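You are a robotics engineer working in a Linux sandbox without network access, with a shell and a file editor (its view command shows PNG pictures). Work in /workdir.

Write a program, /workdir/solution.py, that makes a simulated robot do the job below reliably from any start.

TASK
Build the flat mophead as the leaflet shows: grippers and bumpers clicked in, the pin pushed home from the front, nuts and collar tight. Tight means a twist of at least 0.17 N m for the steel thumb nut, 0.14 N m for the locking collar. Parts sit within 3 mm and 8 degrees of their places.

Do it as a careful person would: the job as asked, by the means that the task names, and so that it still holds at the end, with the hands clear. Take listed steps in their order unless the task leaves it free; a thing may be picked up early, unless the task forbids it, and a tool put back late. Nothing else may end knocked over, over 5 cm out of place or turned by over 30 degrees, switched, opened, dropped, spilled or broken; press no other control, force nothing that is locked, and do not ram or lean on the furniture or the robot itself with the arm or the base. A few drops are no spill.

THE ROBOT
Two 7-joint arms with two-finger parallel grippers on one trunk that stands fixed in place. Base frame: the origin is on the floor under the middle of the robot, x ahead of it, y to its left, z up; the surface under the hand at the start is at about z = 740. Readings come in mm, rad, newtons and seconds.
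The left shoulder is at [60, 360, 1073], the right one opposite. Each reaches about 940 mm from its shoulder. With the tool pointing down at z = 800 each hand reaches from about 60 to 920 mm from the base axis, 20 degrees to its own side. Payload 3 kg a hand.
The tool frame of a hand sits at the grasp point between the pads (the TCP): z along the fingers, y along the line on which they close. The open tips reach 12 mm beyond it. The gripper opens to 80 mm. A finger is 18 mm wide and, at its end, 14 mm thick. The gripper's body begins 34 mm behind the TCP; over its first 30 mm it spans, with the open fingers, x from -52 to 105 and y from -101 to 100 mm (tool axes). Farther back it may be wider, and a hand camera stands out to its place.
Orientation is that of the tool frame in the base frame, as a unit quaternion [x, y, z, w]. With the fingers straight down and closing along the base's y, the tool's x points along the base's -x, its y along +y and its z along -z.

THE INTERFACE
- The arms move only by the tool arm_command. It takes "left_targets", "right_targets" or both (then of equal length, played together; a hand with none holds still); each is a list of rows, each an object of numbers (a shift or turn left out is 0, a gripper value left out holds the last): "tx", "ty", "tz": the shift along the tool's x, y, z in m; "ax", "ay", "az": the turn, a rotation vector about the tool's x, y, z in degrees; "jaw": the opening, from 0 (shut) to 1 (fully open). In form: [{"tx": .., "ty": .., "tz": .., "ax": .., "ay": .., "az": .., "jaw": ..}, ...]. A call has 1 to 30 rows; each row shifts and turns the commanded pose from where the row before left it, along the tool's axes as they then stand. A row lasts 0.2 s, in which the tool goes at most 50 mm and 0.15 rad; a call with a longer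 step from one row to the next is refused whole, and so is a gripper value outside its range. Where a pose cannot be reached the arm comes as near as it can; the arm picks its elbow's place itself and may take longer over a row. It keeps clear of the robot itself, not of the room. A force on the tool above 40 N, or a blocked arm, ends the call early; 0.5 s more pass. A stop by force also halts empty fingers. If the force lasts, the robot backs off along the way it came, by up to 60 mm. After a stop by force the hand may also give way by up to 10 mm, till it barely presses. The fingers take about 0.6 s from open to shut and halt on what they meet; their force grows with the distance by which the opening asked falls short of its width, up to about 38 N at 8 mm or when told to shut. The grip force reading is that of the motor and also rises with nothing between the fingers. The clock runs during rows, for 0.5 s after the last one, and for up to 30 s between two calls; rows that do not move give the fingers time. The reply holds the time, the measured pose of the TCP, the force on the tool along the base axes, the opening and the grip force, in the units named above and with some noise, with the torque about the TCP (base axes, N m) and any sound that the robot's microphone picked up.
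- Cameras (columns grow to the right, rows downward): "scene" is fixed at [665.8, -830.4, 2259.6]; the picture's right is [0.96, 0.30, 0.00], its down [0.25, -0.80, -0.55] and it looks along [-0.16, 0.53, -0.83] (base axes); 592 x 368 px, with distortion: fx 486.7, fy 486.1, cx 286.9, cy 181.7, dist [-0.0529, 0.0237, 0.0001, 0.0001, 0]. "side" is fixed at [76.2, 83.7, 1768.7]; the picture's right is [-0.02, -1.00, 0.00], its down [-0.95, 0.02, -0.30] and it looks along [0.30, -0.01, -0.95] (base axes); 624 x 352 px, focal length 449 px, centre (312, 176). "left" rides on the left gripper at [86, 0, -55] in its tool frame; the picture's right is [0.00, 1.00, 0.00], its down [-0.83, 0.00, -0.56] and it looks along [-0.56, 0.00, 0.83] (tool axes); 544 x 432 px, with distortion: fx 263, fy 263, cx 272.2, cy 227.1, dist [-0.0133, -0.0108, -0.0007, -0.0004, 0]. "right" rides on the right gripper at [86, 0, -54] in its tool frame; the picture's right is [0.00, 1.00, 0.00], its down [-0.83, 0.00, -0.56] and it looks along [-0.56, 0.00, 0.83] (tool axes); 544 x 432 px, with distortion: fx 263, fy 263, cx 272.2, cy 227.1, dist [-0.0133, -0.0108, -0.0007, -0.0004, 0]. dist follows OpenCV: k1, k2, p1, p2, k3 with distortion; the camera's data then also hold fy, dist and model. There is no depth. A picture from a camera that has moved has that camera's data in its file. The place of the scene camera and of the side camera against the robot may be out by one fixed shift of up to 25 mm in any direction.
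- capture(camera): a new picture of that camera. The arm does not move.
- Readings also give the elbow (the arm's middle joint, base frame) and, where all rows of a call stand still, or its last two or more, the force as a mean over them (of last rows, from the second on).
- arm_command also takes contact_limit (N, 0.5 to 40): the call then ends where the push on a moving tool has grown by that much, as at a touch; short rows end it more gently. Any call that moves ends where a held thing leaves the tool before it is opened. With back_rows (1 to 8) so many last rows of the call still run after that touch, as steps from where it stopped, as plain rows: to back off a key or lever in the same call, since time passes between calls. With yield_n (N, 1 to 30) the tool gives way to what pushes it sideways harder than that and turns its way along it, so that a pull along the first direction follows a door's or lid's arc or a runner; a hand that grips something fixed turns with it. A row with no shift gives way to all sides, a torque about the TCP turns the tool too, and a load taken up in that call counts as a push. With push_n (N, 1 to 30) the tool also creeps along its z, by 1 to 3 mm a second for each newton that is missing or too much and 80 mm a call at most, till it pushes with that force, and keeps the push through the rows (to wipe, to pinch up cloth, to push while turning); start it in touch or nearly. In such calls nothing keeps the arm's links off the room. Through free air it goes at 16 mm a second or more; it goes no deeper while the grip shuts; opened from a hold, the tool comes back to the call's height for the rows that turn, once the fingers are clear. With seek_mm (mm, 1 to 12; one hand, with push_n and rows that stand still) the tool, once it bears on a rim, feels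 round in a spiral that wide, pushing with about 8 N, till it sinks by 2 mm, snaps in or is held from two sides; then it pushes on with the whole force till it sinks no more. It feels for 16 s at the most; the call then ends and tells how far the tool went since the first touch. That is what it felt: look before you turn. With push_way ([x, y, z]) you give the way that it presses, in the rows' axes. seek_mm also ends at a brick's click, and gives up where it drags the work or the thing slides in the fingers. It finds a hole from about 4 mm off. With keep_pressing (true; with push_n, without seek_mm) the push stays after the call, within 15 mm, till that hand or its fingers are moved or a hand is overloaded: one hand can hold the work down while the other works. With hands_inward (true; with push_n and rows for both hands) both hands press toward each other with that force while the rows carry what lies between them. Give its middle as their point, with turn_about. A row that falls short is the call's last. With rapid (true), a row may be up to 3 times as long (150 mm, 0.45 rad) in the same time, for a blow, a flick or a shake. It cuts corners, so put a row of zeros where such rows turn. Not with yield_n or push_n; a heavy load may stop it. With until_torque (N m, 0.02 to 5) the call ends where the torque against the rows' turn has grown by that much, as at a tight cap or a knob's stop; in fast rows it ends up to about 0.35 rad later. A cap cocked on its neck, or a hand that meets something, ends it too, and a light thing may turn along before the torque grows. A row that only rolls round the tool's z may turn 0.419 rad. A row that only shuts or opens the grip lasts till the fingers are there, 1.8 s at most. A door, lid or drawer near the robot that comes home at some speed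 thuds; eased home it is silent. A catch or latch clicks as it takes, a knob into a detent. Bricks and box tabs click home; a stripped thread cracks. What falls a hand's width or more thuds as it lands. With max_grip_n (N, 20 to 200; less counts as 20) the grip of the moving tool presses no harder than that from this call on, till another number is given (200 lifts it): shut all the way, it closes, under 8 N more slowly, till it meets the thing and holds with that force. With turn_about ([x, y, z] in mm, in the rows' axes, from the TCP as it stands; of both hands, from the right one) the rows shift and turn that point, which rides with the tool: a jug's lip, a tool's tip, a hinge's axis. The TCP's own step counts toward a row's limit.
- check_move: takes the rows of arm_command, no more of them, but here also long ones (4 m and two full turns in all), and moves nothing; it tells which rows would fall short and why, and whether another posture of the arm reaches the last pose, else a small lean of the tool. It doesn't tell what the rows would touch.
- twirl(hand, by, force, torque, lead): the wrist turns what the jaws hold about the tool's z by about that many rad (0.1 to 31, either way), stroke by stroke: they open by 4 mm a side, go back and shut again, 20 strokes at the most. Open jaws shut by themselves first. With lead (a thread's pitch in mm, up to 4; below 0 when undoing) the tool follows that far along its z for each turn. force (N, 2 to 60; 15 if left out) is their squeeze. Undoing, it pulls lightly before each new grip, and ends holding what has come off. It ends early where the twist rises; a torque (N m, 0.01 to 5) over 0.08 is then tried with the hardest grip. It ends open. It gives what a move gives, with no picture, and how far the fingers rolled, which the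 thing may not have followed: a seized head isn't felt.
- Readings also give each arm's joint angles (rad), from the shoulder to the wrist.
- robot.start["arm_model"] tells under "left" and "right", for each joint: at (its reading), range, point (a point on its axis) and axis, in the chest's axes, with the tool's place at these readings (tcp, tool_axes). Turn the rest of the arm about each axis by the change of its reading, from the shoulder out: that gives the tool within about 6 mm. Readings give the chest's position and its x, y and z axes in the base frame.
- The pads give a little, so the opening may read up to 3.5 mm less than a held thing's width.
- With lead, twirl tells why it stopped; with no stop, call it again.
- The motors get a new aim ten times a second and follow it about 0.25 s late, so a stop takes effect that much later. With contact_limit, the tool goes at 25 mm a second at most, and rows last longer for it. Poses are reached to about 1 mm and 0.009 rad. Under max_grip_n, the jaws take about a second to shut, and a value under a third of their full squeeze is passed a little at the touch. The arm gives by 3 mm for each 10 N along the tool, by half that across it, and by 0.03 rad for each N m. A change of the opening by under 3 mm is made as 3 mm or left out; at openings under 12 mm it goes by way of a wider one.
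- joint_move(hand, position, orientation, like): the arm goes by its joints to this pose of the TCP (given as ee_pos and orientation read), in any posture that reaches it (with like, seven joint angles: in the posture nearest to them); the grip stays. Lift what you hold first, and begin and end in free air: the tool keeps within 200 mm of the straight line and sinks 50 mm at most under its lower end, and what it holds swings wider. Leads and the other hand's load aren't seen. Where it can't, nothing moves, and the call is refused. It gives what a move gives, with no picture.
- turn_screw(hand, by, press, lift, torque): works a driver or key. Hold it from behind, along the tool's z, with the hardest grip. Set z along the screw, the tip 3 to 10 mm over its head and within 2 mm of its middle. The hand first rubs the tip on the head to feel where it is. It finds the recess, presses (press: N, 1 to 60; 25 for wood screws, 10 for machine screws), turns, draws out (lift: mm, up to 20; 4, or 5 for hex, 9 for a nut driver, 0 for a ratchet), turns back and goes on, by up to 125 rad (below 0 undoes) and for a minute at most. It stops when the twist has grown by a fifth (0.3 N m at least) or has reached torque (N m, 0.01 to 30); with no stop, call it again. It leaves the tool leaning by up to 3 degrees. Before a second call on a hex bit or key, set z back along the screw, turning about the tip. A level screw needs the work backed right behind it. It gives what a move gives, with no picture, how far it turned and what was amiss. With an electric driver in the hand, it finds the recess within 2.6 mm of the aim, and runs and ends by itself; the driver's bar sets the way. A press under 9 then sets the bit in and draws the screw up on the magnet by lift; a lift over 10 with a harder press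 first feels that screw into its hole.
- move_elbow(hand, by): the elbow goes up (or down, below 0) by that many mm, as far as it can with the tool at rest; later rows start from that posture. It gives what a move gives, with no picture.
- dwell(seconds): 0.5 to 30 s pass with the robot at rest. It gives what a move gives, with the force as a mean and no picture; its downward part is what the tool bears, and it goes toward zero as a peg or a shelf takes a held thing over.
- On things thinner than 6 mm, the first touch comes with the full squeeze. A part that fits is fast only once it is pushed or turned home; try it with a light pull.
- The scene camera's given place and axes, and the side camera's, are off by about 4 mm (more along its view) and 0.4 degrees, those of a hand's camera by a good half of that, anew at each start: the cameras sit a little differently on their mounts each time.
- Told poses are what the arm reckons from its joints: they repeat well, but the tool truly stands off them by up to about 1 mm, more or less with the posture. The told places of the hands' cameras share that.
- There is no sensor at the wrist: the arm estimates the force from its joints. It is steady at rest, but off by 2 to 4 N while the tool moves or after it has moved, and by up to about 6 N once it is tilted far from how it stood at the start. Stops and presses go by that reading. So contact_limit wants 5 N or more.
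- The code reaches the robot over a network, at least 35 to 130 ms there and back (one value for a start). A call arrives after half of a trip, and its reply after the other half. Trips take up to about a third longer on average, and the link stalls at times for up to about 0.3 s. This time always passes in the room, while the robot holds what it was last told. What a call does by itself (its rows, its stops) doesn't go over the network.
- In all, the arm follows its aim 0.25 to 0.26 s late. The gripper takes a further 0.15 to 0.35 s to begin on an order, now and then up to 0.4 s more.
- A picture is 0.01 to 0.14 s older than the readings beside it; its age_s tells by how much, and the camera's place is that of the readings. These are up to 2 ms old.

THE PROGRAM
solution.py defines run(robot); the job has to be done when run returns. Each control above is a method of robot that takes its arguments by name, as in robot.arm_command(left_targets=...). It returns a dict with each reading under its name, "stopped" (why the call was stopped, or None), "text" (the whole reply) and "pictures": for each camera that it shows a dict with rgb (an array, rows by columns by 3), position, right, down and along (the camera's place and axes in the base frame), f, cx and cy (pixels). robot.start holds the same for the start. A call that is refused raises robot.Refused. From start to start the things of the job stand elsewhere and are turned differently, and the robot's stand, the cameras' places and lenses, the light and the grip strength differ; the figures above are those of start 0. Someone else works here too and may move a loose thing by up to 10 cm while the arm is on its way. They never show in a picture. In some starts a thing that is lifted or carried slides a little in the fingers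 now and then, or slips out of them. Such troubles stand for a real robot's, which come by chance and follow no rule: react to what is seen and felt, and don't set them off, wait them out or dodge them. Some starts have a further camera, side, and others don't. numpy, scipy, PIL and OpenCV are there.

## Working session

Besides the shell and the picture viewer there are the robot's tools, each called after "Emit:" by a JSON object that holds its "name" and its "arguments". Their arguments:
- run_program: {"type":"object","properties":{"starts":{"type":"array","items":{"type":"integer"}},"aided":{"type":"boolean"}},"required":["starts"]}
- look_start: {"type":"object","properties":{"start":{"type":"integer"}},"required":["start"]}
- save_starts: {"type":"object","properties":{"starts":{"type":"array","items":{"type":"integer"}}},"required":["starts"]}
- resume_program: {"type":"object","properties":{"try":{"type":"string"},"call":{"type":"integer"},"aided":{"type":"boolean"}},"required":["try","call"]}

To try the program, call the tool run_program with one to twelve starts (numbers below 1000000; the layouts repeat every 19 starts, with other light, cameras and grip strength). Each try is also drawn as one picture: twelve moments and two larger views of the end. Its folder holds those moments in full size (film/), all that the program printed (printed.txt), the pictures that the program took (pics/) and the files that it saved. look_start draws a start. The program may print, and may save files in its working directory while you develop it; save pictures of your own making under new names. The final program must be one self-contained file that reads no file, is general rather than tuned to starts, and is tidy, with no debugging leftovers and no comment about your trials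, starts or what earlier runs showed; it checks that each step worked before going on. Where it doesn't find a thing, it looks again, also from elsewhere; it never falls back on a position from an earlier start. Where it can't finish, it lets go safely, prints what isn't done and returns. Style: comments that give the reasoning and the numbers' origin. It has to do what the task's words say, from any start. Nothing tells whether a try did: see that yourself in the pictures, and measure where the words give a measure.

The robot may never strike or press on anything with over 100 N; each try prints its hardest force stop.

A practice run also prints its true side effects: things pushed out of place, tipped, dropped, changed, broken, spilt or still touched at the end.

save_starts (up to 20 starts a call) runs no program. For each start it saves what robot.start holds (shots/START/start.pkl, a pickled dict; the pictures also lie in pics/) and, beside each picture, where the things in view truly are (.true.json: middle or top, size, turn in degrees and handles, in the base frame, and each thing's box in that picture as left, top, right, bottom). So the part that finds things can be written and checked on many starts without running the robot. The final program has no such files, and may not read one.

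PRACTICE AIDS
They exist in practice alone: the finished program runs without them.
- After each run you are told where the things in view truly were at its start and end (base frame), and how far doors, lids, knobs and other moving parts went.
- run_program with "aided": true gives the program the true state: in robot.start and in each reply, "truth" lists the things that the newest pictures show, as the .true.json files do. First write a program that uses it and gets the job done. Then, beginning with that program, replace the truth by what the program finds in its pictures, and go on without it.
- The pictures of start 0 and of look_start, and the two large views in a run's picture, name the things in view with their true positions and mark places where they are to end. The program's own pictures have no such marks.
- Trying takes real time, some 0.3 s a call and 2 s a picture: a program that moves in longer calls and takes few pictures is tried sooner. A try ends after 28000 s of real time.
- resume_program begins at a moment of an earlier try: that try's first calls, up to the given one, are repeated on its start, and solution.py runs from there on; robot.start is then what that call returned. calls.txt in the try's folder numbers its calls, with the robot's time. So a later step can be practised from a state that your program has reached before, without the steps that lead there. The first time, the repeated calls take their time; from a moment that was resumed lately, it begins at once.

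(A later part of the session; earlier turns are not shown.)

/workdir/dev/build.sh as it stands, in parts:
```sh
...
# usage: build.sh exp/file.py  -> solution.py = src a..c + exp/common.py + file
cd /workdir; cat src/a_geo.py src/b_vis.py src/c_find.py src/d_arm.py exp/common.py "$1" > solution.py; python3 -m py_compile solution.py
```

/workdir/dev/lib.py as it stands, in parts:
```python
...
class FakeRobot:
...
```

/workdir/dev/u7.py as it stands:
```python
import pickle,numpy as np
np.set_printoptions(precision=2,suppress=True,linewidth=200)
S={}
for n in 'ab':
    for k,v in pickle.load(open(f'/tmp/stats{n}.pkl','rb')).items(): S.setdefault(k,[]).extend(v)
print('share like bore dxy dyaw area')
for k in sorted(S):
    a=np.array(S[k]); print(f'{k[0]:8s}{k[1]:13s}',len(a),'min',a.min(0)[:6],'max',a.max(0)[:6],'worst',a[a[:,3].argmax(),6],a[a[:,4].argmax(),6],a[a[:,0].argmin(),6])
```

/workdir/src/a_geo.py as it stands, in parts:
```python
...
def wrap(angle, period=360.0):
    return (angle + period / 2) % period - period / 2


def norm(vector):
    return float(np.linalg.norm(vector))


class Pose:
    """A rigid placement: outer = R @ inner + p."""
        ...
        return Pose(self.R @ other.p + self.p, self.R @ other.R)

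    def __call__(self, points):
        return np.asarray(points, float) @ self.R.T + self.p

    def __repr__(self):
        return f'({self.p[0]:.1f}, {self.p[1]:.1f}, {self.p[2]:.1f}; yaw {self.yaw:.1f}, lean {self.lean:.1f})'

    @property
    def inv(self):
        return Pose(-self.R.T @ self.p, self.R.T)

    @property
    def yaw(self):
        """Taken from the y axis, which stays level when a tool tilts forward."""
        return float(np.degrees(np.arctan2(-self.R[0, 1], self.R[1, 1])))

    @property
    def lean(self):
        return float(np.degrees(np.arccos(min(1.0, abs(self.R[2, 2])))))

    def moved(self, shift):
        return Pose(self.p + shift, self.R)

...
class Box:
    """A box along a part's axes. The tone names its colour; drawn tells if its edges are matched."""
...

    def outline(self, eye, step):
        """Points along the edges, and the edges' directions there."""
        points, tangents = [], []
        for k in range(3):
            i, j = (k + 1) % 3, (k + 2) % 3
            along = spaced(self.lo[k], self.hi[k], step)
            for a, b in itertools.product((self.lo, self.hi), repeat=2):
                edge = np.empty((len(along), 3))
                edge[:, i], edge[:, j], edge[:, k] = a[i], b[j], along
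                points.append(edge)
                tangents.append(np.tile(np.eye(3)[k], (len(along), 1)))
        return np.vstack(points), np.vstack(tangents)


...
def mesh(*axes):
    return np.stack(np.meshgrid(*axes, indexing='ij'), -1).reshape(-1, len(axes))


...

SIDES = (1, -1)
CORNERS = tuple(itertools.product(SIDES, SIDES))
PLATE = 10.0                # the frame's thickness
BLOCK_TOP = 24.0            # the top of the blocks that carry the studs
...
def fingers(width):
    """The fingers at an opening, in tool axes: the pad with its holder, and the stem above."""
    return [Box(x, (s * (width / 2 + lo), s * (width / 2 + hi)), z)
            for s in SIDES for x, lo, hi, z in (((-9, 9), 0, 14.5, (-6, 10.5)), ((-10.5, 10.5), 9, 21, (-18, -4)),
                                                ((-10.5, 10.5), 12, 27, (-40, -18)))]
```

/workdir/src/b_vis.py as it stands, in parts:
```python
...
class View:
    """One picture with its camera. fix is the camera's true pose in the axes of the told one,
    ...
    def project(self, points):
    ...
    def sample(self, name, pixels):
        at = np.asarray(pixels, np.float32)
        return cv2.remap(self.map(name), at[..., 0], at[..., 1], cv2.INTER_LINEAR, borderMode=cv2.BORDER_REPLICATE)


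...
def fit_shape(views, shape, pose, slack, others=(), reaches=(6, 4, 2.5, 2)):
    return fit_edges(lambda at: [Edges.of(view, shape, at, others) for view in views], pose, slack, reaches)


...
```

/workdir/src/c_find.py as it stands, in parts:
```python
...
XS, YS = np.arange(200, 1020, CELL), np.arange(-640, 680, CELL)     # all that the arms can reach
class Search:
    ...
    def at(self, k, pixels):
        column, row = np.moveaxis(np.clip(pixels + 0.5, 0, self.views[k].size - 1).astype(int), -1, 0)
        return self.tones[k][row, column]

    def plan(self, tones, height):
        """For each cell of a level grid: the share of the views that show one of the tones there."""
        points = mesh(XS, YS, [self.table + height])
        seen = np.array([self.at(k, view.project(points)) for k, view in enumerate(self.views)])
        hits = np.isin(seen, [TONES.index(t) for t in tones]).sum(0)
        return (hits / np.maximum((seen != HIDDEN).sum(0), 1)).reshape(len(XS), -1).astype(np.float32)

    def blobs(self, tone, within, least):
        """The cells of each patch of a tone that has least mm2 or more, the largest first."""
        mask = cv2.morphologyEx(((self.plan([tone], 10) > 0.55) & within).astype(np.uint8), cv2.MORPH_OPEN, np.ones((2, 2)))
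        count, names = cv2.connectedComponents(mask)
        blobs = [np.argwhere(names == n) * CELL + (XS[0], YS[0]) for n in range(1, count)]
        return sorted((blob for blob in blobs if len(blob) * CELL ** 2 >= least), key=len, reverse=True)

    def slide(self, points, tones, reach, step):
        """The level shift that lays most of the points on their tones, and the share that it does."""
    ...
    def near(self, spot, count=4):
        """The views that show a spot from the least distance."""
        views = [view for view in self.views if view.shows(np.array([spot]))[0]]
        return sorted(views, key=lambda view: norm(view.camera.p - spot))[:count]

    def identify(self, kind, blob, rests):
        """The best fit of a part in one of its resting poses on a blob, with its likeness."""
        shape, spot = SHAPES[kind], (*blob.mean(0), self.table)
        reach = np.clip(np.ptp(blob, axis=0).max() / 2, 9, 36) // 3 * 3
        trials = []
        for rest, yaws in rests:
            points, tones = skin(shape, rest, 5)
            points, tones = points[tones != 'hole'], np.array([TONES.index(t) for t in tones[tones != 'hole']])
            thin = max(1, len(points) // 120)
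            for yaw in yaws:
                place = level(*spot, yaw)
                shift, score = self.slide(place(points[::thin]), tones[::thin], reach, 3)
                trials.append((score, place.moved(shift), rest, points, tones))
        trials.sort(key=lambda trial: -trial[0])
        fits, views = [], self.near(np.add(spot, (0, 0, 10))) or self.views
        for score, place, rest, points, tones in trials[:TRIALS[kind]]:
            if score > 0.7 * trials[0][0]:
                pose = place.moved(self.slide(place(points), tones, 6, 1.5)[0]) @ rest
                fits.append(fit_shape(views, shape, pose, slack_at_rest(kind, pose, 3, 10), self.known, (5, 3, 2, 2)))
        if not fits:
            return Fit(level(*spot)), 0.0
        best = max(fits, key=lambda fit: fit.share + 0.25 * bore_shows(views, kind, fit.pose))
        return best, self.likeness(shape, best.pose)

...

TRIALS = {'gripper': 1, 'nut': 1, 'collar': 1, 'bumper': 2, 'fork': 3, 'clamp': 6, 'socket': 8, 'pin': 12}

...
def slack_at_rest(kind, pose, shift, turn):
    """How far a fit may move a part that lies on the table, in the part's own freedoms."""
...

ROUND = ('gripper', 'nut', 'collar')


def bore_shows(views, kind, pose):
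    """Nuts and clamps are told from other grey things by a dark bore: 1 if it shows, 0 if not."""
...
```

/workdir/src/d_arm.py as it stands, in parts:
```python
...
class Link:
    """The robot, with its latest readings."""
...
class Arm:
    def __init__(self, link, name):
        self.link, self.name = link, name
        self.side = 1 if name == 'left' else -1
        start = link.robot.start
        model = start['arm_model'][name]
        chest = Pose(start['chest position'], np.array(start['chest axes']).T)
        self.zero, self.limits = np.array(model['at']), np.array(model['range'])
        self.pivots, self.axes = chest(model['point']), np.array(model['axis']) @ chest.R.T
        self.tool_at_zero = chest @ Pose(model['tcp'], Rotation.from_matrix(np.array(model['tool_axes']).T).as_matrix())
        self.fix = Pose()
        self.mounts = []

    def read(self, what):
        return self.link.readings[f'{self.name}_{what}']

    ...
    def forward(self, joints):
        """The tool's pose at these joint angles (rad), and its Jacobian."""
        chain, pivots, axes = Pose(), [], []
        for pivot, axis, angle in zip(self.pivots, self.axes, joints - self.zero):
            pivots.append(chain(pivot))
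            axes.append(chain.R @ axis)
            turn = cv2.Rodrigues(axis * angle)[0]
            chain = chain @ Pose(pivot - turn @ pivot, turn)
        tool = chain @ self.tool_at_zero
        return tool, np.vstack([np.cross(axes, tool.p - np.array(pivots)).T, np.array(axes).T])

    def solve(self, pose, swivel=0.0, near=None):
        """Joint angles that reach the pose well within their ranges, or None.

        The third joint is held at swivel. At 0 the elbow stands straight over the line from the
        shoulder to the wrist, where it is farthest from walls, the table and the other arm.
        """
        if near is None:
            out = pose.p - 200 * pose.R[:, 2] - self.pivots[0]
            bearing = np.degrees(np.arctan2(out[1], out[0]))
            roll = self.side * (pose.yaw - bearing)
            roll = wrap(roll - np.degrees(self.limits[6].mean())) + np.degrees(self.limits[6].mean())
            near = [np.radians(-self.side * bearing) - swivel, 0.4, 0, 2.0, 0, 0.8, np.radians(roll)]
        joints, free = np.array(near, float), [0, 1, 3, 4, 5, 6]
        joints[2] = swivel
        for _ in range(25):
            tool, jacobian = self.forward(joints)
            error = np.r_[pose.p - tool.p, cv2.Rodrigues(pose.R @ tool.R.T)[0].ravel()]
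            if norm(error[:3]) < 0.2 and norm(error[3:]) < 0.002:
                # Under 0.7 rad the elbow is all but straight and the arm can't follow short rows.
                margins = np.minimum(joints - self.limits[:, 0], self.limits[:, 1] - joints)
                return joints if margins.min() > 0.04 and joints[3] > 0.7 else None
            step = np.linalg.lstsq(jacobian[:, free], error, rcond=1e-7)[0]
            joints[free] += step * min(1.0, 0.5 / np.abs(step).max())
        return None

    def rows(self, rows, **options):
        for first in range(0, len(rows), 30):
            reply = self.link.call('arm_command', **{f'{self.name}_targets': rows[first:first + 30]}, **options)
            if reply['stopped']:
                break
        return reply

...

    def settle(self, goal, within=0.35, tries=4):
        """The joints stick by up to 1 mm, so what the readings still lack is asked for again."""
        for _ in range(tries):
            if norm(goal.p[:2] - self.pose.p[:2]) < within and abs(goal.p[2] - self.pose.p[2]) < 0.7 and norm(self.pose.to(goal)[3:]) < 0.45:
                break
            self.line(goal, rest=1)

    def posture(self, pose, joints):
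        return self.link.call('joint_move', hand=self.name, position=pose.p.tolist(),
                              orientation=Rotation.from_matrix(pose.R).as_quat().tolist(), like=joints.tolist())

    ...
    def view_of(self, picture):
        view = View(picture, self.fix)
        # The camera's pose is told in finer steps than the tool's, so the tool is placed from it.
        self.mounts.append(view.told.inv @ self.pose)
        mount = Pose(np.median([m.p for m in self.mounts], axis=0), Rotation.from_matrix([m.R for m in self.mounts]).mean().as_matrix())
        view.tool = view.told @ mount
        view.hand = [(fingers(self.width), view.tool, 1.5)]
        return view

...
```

View /workdir/pics/m1.png

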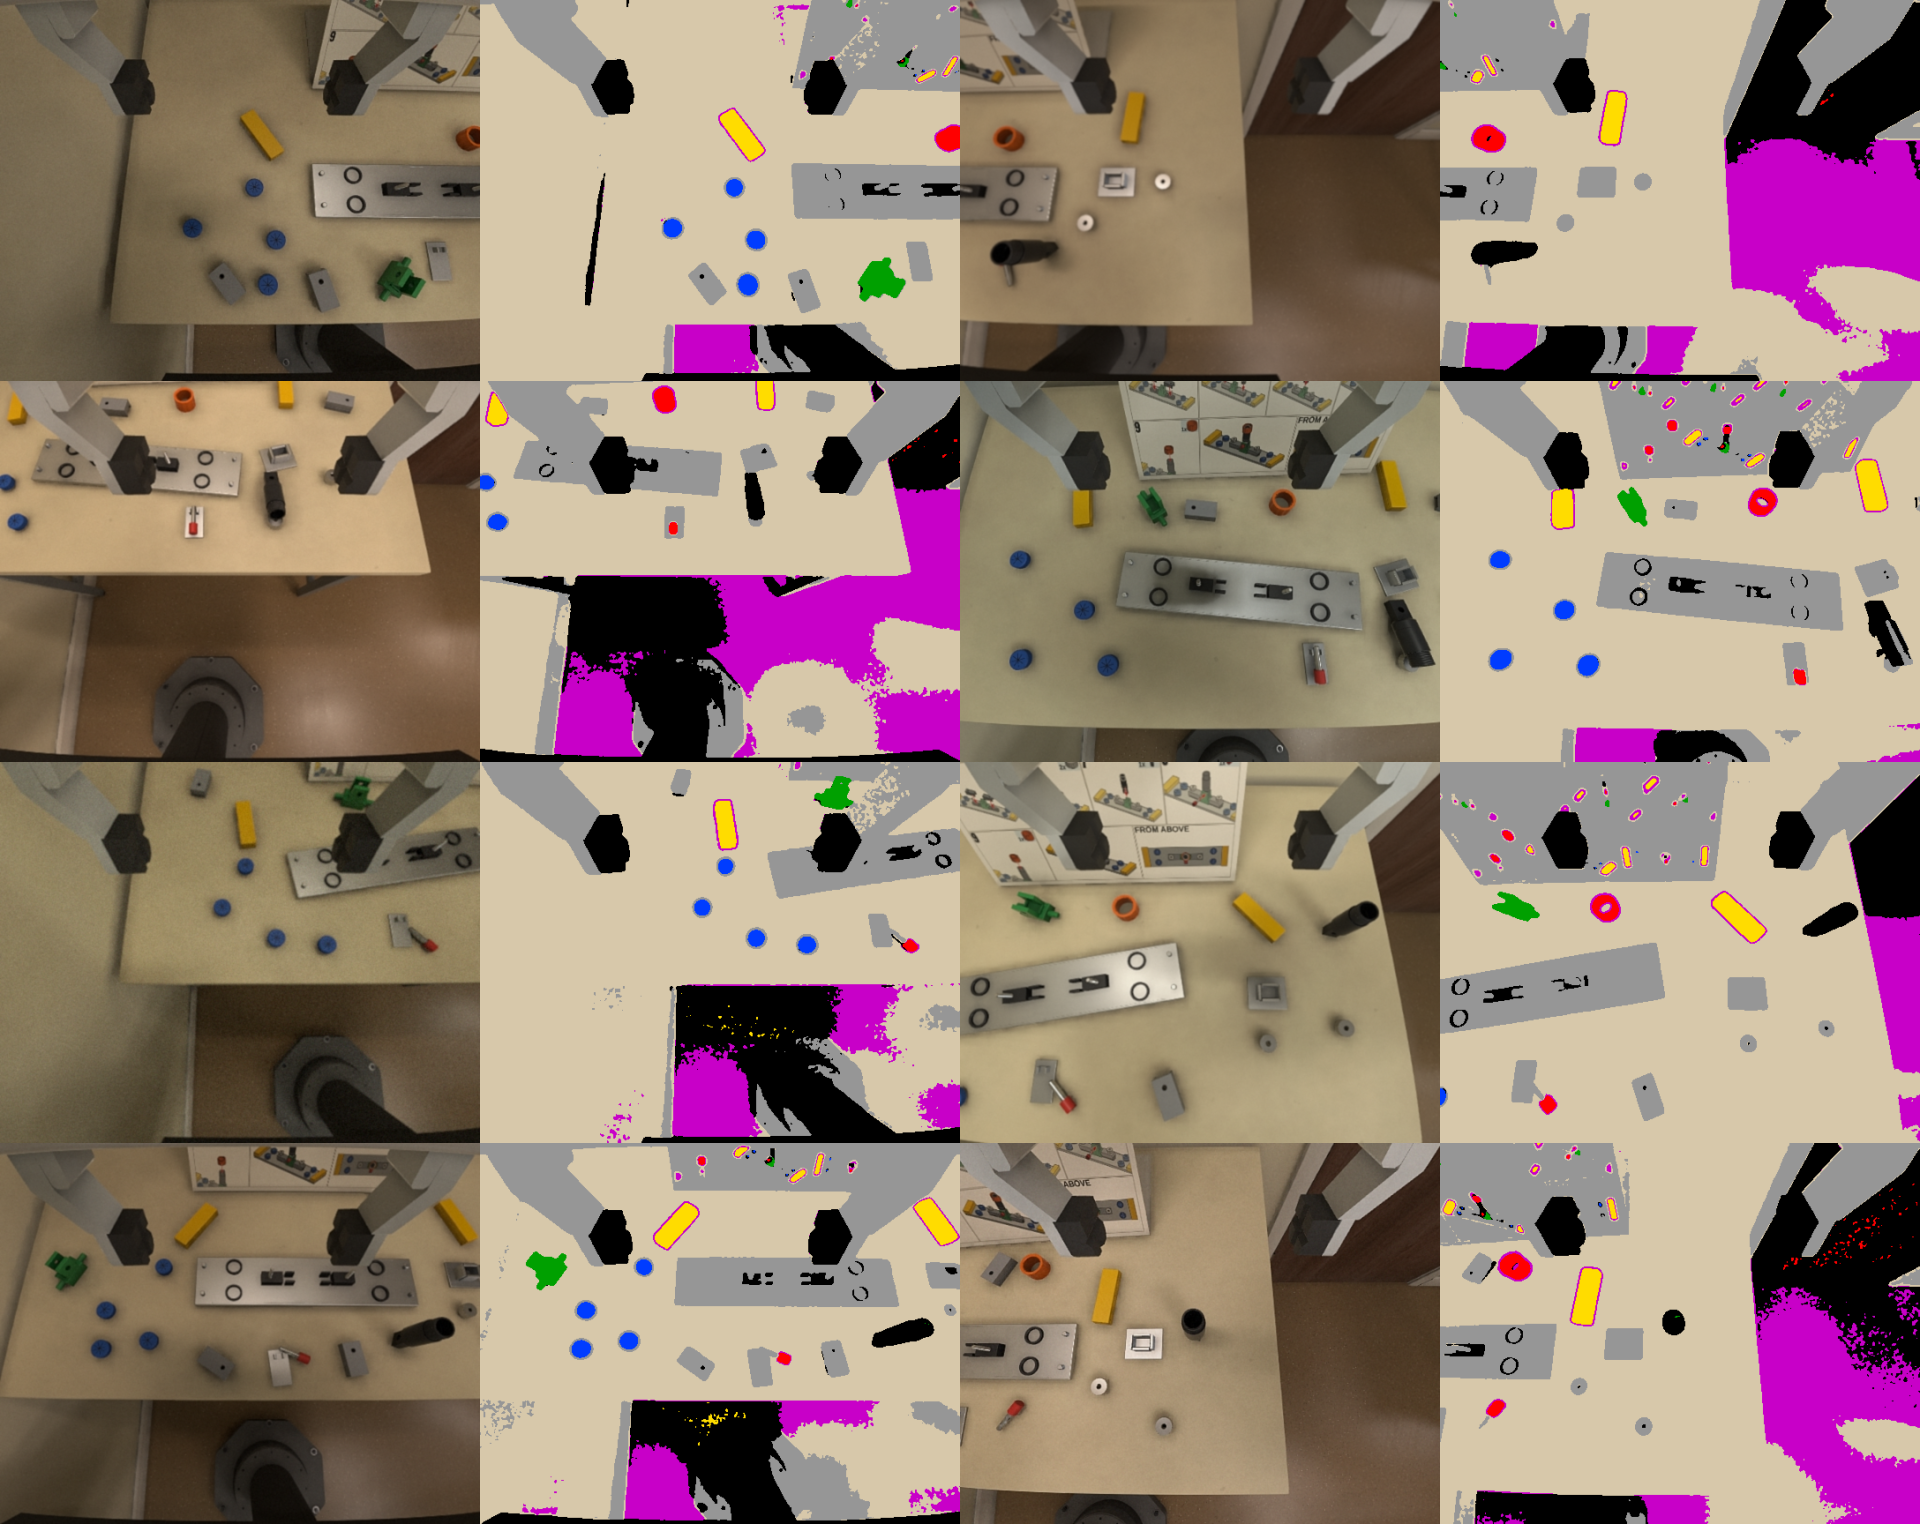

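```bash
cd /workdir && python3 - <<'EOF'
s=open('src/c_find.py').read()
a=s.index("        trials.sort(key=lambda trial: -trial[0])"); b=s.index("        if not fits:")
s=s[:a]+'''        # Tones alone can't tell a shaft from the grey plate under it, so the edges rank the trials.
        views, best = self.near(np.add(spot, (0, 0, 10))) or self.views, max(trial[0] for trial in trials)
        trials = [trial for trial in trials if trial[0] > (0.5 if kind == 'pin' else 0.8) * best]
        trials.sort(key=lambda trial: -trial[0] / 2 - fit_shape(views[:2], shape, trial[1] @ trial[2], (3, 3, 1, 0, 0, 3), (), (3,)).share)
        fits = []
        for _, place, rest, points, tones in trials[:TRIALS[kind]]:
            pose = place.moved(self.slide(place(points), tones, 4.5, 1.5)[0]) @ rest
            fits.append(fit_shape(views, shape, pose, slack_at_rest(kind, pose, 3, 10), self.known, (5, 3, 2, 2)))
'''+s[b:]
s=s.replace("'socket': 8, 'pin': 12}","'socket': 6, 'pin': 6}")
open('src/c_find.py','w').write(s)
EOF
export OMP_NUM_THREADS=1 OPENBLAS_NUM_THREADS=1; (python3 dev/u6.py "range(0,19,2)" a & python3 dev/u6.py "range(1,19,2)" b; wait); echo; python3 dev/u7.py | grep -E "^(pin +pin|socket +socket|clamp +clamp|fork|nut +nut)"
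```

```text
0 9.0; 1 10.9; 2 9.4; 3 11.0; 4 10.0; 5 10.2; 6 9.7; 7 9.9; 8 11.1; 9 11.0; 10 10.4; 11 9.6; 12 10.2; 13 10.0; 14 12.8; 15 10.8; 16 10.8; 17 10.8; 18 10.5; 
clamp   clamp         38 min [   0.71    0.72    1.      0.15    0.   1656.25] max [   0.98    0.91    1.      3.75    0.97 2206.25] worst 18.0 9.0 9.0
fork    fork          19 min [   0.74    0.86    1.      0.68    0.04 1912.5 ] max [   0.93    0.91    1.      2.86    0.62 2737.5 ] worst 11.0 18.0 18.0
nut     nut           37 min [  0.67   0.32   0.82   0.14   0.   125.  ] max [  0.94   0.72   1.     3.95   0.   493.75] worst 18.0 0.0 6.0
pin     pin           17 min [  0.61   0.37   1.     0.24   0.03 243.75] max [  0.9    0.73   1.     3.85   5.27 306.25] worst 9.0 9.0 9.0
pin     pin rest      2 min [  0.8    0.41   1.     0.93   0.14 256.25] max [  0.89   0.42   1.     2.96   4.33 281.25] worst 3.0 3.0 3.0
socket  socket        19 min [  0.64   0.78   1.     0.25   0.03 318.75] max [   0.96    0.87    1.      4.61   55.89 2600.  ] worst 15.0 4.0 4.0
```

```bash
cd /workdir
python3 - <<'EOF'
s=open('src/a_geo.py').read()
s+='''

def hand(width):
    """Fingers, body, the box at its back and the camera with its strut, as they show in the pictures."""
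    return fingers(width) + [Box((-21, 21), (-101, 101), (-50, -34)), Box((-32, 32), (-103, 103), (-110, -44)),
                             Box((-52, -31), (-18, 18), (-82, -36)), Box((72, 106), (-46, 46), (-88, -44)),
                             Box((30, 75), (-20, 20), (-100, -66))]
'''
s=s.replace('''    def outline(self, eye, step):
        """Points along the edges, and the edges' directions there."""''','''    @property
    def corners(self):
        return mesh(*zip(self.lo, self.hi))

    def outline(self, eye, step):
        """Points along the edges, and the edges' directions there."""''')
s=s.replace('''SIDES = (1, -1)
''','''SIDES = (1, -1)
ROUND = ('gripper', 'nut', 'collar')
''')
open('src/a_geo.py','w').write(s)
s=open('src/c_find.py').read()
s=s.replace('''ROUND = ('gripper', 'nut', 'collar')


''','')
s=s.replace('''    def blobs(self, tone, within, least):''','''    def table_edges(self):
        """The x of the table's front edge, the y of its right and left edge, and how much darker
        it is beyond these two. The edges are the strongest long steps of brightness."""
        points, light = mesh(XS, YS, [self.table]), []
        for k, view in enumerate(self.views):
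            pixels = view.project(points).reshape(len(XS), -1, 2)
            light.append(np.ma.array(view.sample('log', pixels)[..., 2], mask=self.at(k, pixels) == HIDDEN))
        light = np.ma.stack(light)
        middle = light[:, (XS > 480) & (XS < 780)]
        ahead = np.ma.median(abs(light[:, 4:] - light[:, :-4]), 0)[:, np.abs(YS) < 350].filled(0)
        aside = np.ma.median(abs(middle[..., 4:] - middle[..., :-4]), 0).filled(0)
        front = XS[2:-2][(np.percentile(ahead, 25, axis=1) * (XS[2:-2] < 600)).argmax()]
        edges = {s: YS[2:-2][(np.percentile(aside, 25, axis=0) * (s * YS[2:-2] > 250)).argmax()] for s in SIDES}

        def brightness(y):
            return np.ma.median(middle[..., np.abs(YS - y) < 15])

        return front, edges, {s: brightness(y - s * 30) - brightness(y + s * 45) for s, y in edges.items()}

    def blobs(self, tone, within, least):''')
s=s.replace("(self.plan([tone], 10) > 0.55)","(self.plan([tone], 10) > 0.45)")
open('src/c_find.py','w').write(s)

s=open('src/d_arm.py').read()
s=s.replace('''        self.fix = Pose()
        self.mounts = []
''','''        self.fix, self.tint, self.mounts = Pose(), None, []
        self.load = None
''')
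s=s.replace('''        """The tool's pose at these joint angles (rad), and its Jacobian."""''','''        """The tool's pose at these joint angles (rad), and a point on each joint's axis, and the axes."""''')
s=s.replace('''        tool = chain @ self.tool_at_zero
        return tool, np.vstack([np.cross(axes, tool.p - np.array(pivots)).T, np.array(axes).T])
''','''        return chain @ self.tool_at_zero, np.array(pivots), np.array(axes)
''')
a=s.index("    def solve("); b=s.index("    def rows(")
s=s[:a]+'''    def solve(self, pose, near=None, flipped=False):
        """Joint angles that reach the pose well within their ranges, or None.

        Unless a posture is given to stay near, the third joint is held at 0. The elbow then stands
        straight over the line from shoulder to wrist, farthest from walls, table and other arm.
        flipped asks for the posture in which the forearm is rolled over.
        """
        if near is None:
            out = pose.p - 200 * pose.R[:, 2] - self.pivots[0]
            bearing = np.arctan2(out[1], out[0])
            middle = self.limits[6].mean()
            roll = wrap(self.side * (np.radians(pose.yaw) - bearing) - middle, 2 * np.pi) + middle
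            near = [-self.side * bearing, 0.4, 0] + ([2.2, -1.9, 0.6, -0.5] if flipped else [2.0, 0, 0.8, roll])
        joints, free = np.array(near, float), [0, 1, 3, 4, 5, 6]
        for _ in range(20):
            tool, pivots, axes = self.forward(joints)
            error = np.r_[pose.p - tool.p, cv2.Rodrigues(pose.R @ tool.R.T)[0].ravel()]
            if norm(error[:3]) < 0.2 and norm(error[3:]) < 0.002:
                return joints if self.leeway(joints) > 0 else None
            jacobian = np.vstack([np.cross(axes, tool.p - pivots).T, axes.T])
            step = np.linalg.lstsq(jacobian[:, free], error, rcond=1e-7)[0]
            joints[free] += step * min(1.0, 0.5 / np.abs(step).max())
        return None

    def leeway(self, joints):
        """The least room that a joint has (rad). Under 0.7 rad the elbow is all but straight."""
        return min((joints - self.limits[:, 0]).min() - 0.04, (self.limits[:, 1] - joints).min() - 0.04, joints[3] - 0.7)

'''+s[b:]
a=s.index("    def settle("); b=s.index("    def posture(")
s=s[:a]+s[b:]
s=s.replace("view = View(picture, self.fix)","view = View(picture, self.fix, self.tint)")
open('src/d_arm.py','w').write(s)
EOF
python3 - <<'EOF'
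exec(open('/workdir/dev/lib.py').read())
r=FakeRobot(0); print([k for k in r.start]); L=Arm(Link(r),'left'); print(L.limits.T); print(L.pivots, L.tool_at_zero)
EOF
grep -h "heard" runs/*/printed.txt | cut -c1-250 | head -5; grep -n "sound\|heard" exp/*.py | head
```

```text
['stopped', 'text', 'time_s', 'left_ee_pos', 'left_orientation', 'left_ft_force', 'left_moment', 'left_grip_width', 'left_gripper_force', 'left_joint angles', 'left_elbow', 'right_ee_pos', 'right_orientation', 'right_ft_force', 'right_moment', 'right_grip_width', 'right_gripper_force', 'right_joint angles', 'right_elbow', 'chest position', 'chest axes', 'pictures', 'arm_model']
[[-2.86 -1.73 -2.86  0.1  -2.86 -0.58 -3.65]
 [ 2.86  1.73  2.86  3.04  2.86  3.12  2.08]]
[[  59.86  360.02 1073.1 ]
 [  59.86  360.02 1073.1 ]
 [  16.36  359.61 1386.1 ]
 [  98.16  359.94 1397.4 ]
 [ 437.96  361.38 1200.6 ]
 [ 437.96  361.38 1200.6 ]
 [ 525.86  361.71 1093.5 ]] (525.9, 361.7, 993.5; yaw 0.1, lean 0.0)
push 20: t49.6 (478.9, 184.8, 777.3; yaw -1.0, lean 0.3) F[-4.7  2.2 19.2] M[ 0.13  0.2  -0.08] w0.0 g27.0 heard: snap
seek: t18.5 (477.7, 184.8, 767.5; yaw -0.5, lean 0.5) F[ 1.  -1.2  1.1] M[0.03 0.1  0.02] w27.5 g38.9 the left tool went since the first touch: [-1.2, 0.2, -3.5] | heard: snap | stopped in row 10 (left hand): it sank and bears again, or is held from 
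seek: t42.5 (429.3, 186.0, 767.6; yaw -1.1, lean 0.3) F[-1.1  0.2  2.7] M[-0.03 -0.04  0.02] w27.4 g37.6 the left tool went since the first touch: [-3.6, 0.8, -5.0] | heard: snap | stopped in row 10 (left hand): it sank and bears again, or is held fr
seek: t66.8 (475.1, -62.4, 768.0; yaw -0.7, lean 0.3) F[ 0.6 -0.4  1. ] M[0.09 0.07 0.18] w27.5 g37.9 the left tool went since the first touch: [-0.3, -1.0, -4.1] | heard: snap | stopped in row 10 (left hand): it sank and bears again, or is held from
seek: t130.4 (468.0, 133.2, 768.0; yaw 3.0, lean 0.0) F[-0.7 -0.7  1.6] M[-0.01  0.06  0.16] w27.4 g40.2 the left tool went since the first touch: [-1.1, 0.0, -4.0] | heard: snap | stopped in row 10 (left hand): it sank and bears again, or is held fr
exp/e12.py:24:        if 'heard' in rep['text']: break
exp/e5.py:12:            if 'heard' in rep['text'] or n == 30: say(f'push {n}', L, rep); break
```

```bash
cd /workdir; ls -la . src dev exp
```

```text
.:
total 80
drwxr-xr-x 10 agent agent  4096 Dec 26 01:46 .
drwxr-xr-x 22 root  root   4096 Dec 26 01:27 ..
drwxr-xr-x  2 agent agent  4096 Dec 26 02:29 __pycache__
drwxr-xr-x  2 agent agent  4096 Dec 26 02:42 dev
drwxr-xr-x  2 agent agent  4096 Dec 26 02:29 exp
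drwxr-xr-x  2 agent agent  4096 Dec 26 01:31 pics
drwxr-xr-x 45 agent agent  4096 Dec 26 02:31 runs
drwxr-xr-x 21 agent agent  4096 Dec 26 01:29 shots
-rw-r--r--  1 agent agent 34125 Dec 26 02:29 solution.py
drwxr-xr-x  2 agent agent  4096 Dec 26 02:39 src
drwxr-xr-x  3 agent agent  4096 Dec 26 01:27 start0

dev:
total 136
drwxr-xr-x  2 agent agent  4096 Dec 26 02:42 .
drwxr-xr-x 10 agent agent  4096 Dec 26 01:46 ..
-rw-r--r--  1 agent agent  4479 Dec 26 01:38 ba.py
-rw-r--r--  1 agent agent  2767 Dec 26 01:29 base0.py
-rw-r--r--  1 agent agent  3684 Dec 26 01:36 base1.py
-rwxr-xr-x  1 agent agent   230 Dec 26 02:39 build.sh
-rw-r--r--  1 agent agent   353 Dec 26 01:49 crop.py
-rw-r--r--  1 agent agent  1262 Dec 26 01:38 f8.pkl
-rw-r--r--  1 agent agent   498 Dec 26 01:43 fix8.pkl
-rw-r--r--  1 agent agent  2958 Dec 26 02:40 lib.py
-rw-r--r--  1 agent agent   293 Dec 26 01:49 mkfix.py
-rw-r--r--  1 agent agent   684 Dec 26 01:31 mont.py
-rw-r--r--  1 agent agent  1268 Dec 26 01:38 t1.py
-rw-r--r--  1 agent agent   737 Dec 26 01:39 t2.py
-rw-r--r--  1 agent agent   764 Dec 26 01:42 t3.py
-rw-r--r--  1 agent agent  3026 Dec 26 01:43 t4.py
-rw-r--r--  1 agent agent  1837 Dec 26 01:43 t5.py
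-rw-r--r--  1 agent agent   437 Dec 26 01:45 t6.py
-rw-r--r--  1 agent agent   761 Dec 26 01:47 t7.py
-rw-r--r--  1 agent agent   923 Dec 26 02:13 t8.py
-rw-r--r--  1 agent agent   772 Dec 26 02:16 t9.py
-rw-r--r--  1 agent agent   274 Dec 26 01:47 truth.py
-rw-r--r--  1 agent agent  1199 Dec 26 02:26 u1.py
-rw-r--r--  1 agent agent  1369 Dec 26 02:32 u2.py
-rw-r--r--  1 agent agent  1299 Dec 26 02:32 u3.py
-rw-r--r--  1 agent agent   964 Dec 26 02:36 u4.py
-rw-r--r--  1 agent agent  2143 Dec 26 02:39 u5.py
-rw-r--r--  1 agent agent  2367 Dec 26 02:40 u6.py
-rw-r--r--  1 agent agent   432 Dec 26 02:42 u7.py
-rw-r--r--  1 agent agent   612 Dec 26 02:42 u8.py
-rw-r--r--  1 agent agent 11202 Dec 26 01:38 vis.py

exp:
total 160
drwxr-xr-x  2 agent agent 4096 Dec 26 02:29 .
drwxr-xr-x 10 agent agent 4096 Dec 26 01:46 ..
-rw-r--r--  1 agent agent 5995 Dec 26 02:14 common.py
-rw-r--r--  1 agent agent 2555 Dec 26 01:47 e1.py
-rw-r--r--  1 agent agent 2732 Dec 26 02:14 e10.py
-rw-r--r--  1 agent agent 1369 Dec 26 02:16 e11.py
-rw-r--r--  1 agent agent 1239 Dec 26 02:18 e12.py
-rw-r--r--  1 agent agent  807 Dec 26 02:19 e13.py
-rw-r--r--  1 agent agent 2075 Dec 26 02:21 e14.py
-rw-r--r--  1 agent agent  502 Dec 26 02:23 e15.py
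-rw-r--r--  1 agent agent  752 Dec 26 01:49 e2.py
-rw-r--r--  1 agent agent 1379 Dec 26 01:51 e3.py
-rw-r--r--  1 agent agent  917 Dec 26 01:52 e4.py
-rw-r--r--  1 agent agent 1021 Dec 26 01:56 e5.py
-rw-r--r--  1 agent agent 1366 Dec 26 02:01 e6.py
-rw-r--r--  1 agent agent  751 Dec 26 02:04 e7.py
-rw-r--r--  1 agent agent  887 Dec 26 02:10 e8.py
-rw-r--r--  1 agent agent 1754 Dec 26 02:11 e9.py
-rw-r--r--  1 agent agent  457 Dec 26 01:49 fix_0.pkl
-rw-r--r--  1 agent agent  457 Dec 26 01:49 fix_1.pkl
-rw-r--r--  1 agent agent  457 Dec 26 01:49 fix_10.pkl
-rw-r--r--  1 agent agent  457 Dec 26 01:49 fix_11.pkl
-rw-r--r--  1 agent agent  457 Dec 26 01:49 fix_12.pkl
-rw-r--r--  1 agent agent  457 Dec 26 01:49 fix_13.pkl
-rw-r--r--  1 agent agent  457 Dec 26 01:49 fix_14.pkl
-rw-r--r--  1 agent agent  457 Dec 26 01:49 fix_15.pkl
-rw-r--r--  1 agent agent  457 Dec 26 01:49 fix_16.pkl
-rw-r--r--  1 agent agent  457 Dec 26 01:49 fix_17.pkl
-rw-r--r--  1 agent agent  457 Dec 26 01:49 fix_18.pkl
-rw-r--r--  1 agent agent  457 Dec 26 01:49 fix_2.pkl
-rw-r--r--  1 agent agent  457 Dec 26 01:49 fix_3.pkl
-rw-r--r--  1 agent agent  457 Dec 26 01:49 fix_4.pkl
-rw-r--r--  1 agent agent  457 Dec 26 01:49 fix_5.pkl
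-rw-r--r--  1 agent agent  457 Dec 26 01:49 fix_6.pkl
-rw-r--r--  1 agent agent  457 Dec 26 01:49 fix_7.pkl
-rw-r--r--  1 agent agent  457 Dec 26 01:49 fix_8.pkl
-rw-r--r--  1 agent agent  457 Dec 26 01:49 fix_9.pkl
-rw-r--r--  1 agent agent  278 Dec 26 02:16 ih.pkl
-rw-r--r--  1 agent agent  706 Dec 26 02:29 s1.py

src:
total 56
drwxr-xr-x  2 agent agent  4096 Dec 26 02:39 .
drwxr-xr-x 10 agent agent  4096 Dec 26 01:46 ..
-rw-r--r--  1 agent agent 12390 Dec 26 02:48 a_geo.py
-rw-r--r--  1 agent agent 12075 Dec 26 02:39 b_vis.py
-rw-r--r--  1 agent agent 10860 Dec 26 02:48 c_find.py
-rw-r--r--  1 agent agent  6175 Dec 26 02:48 d_arm.py
```

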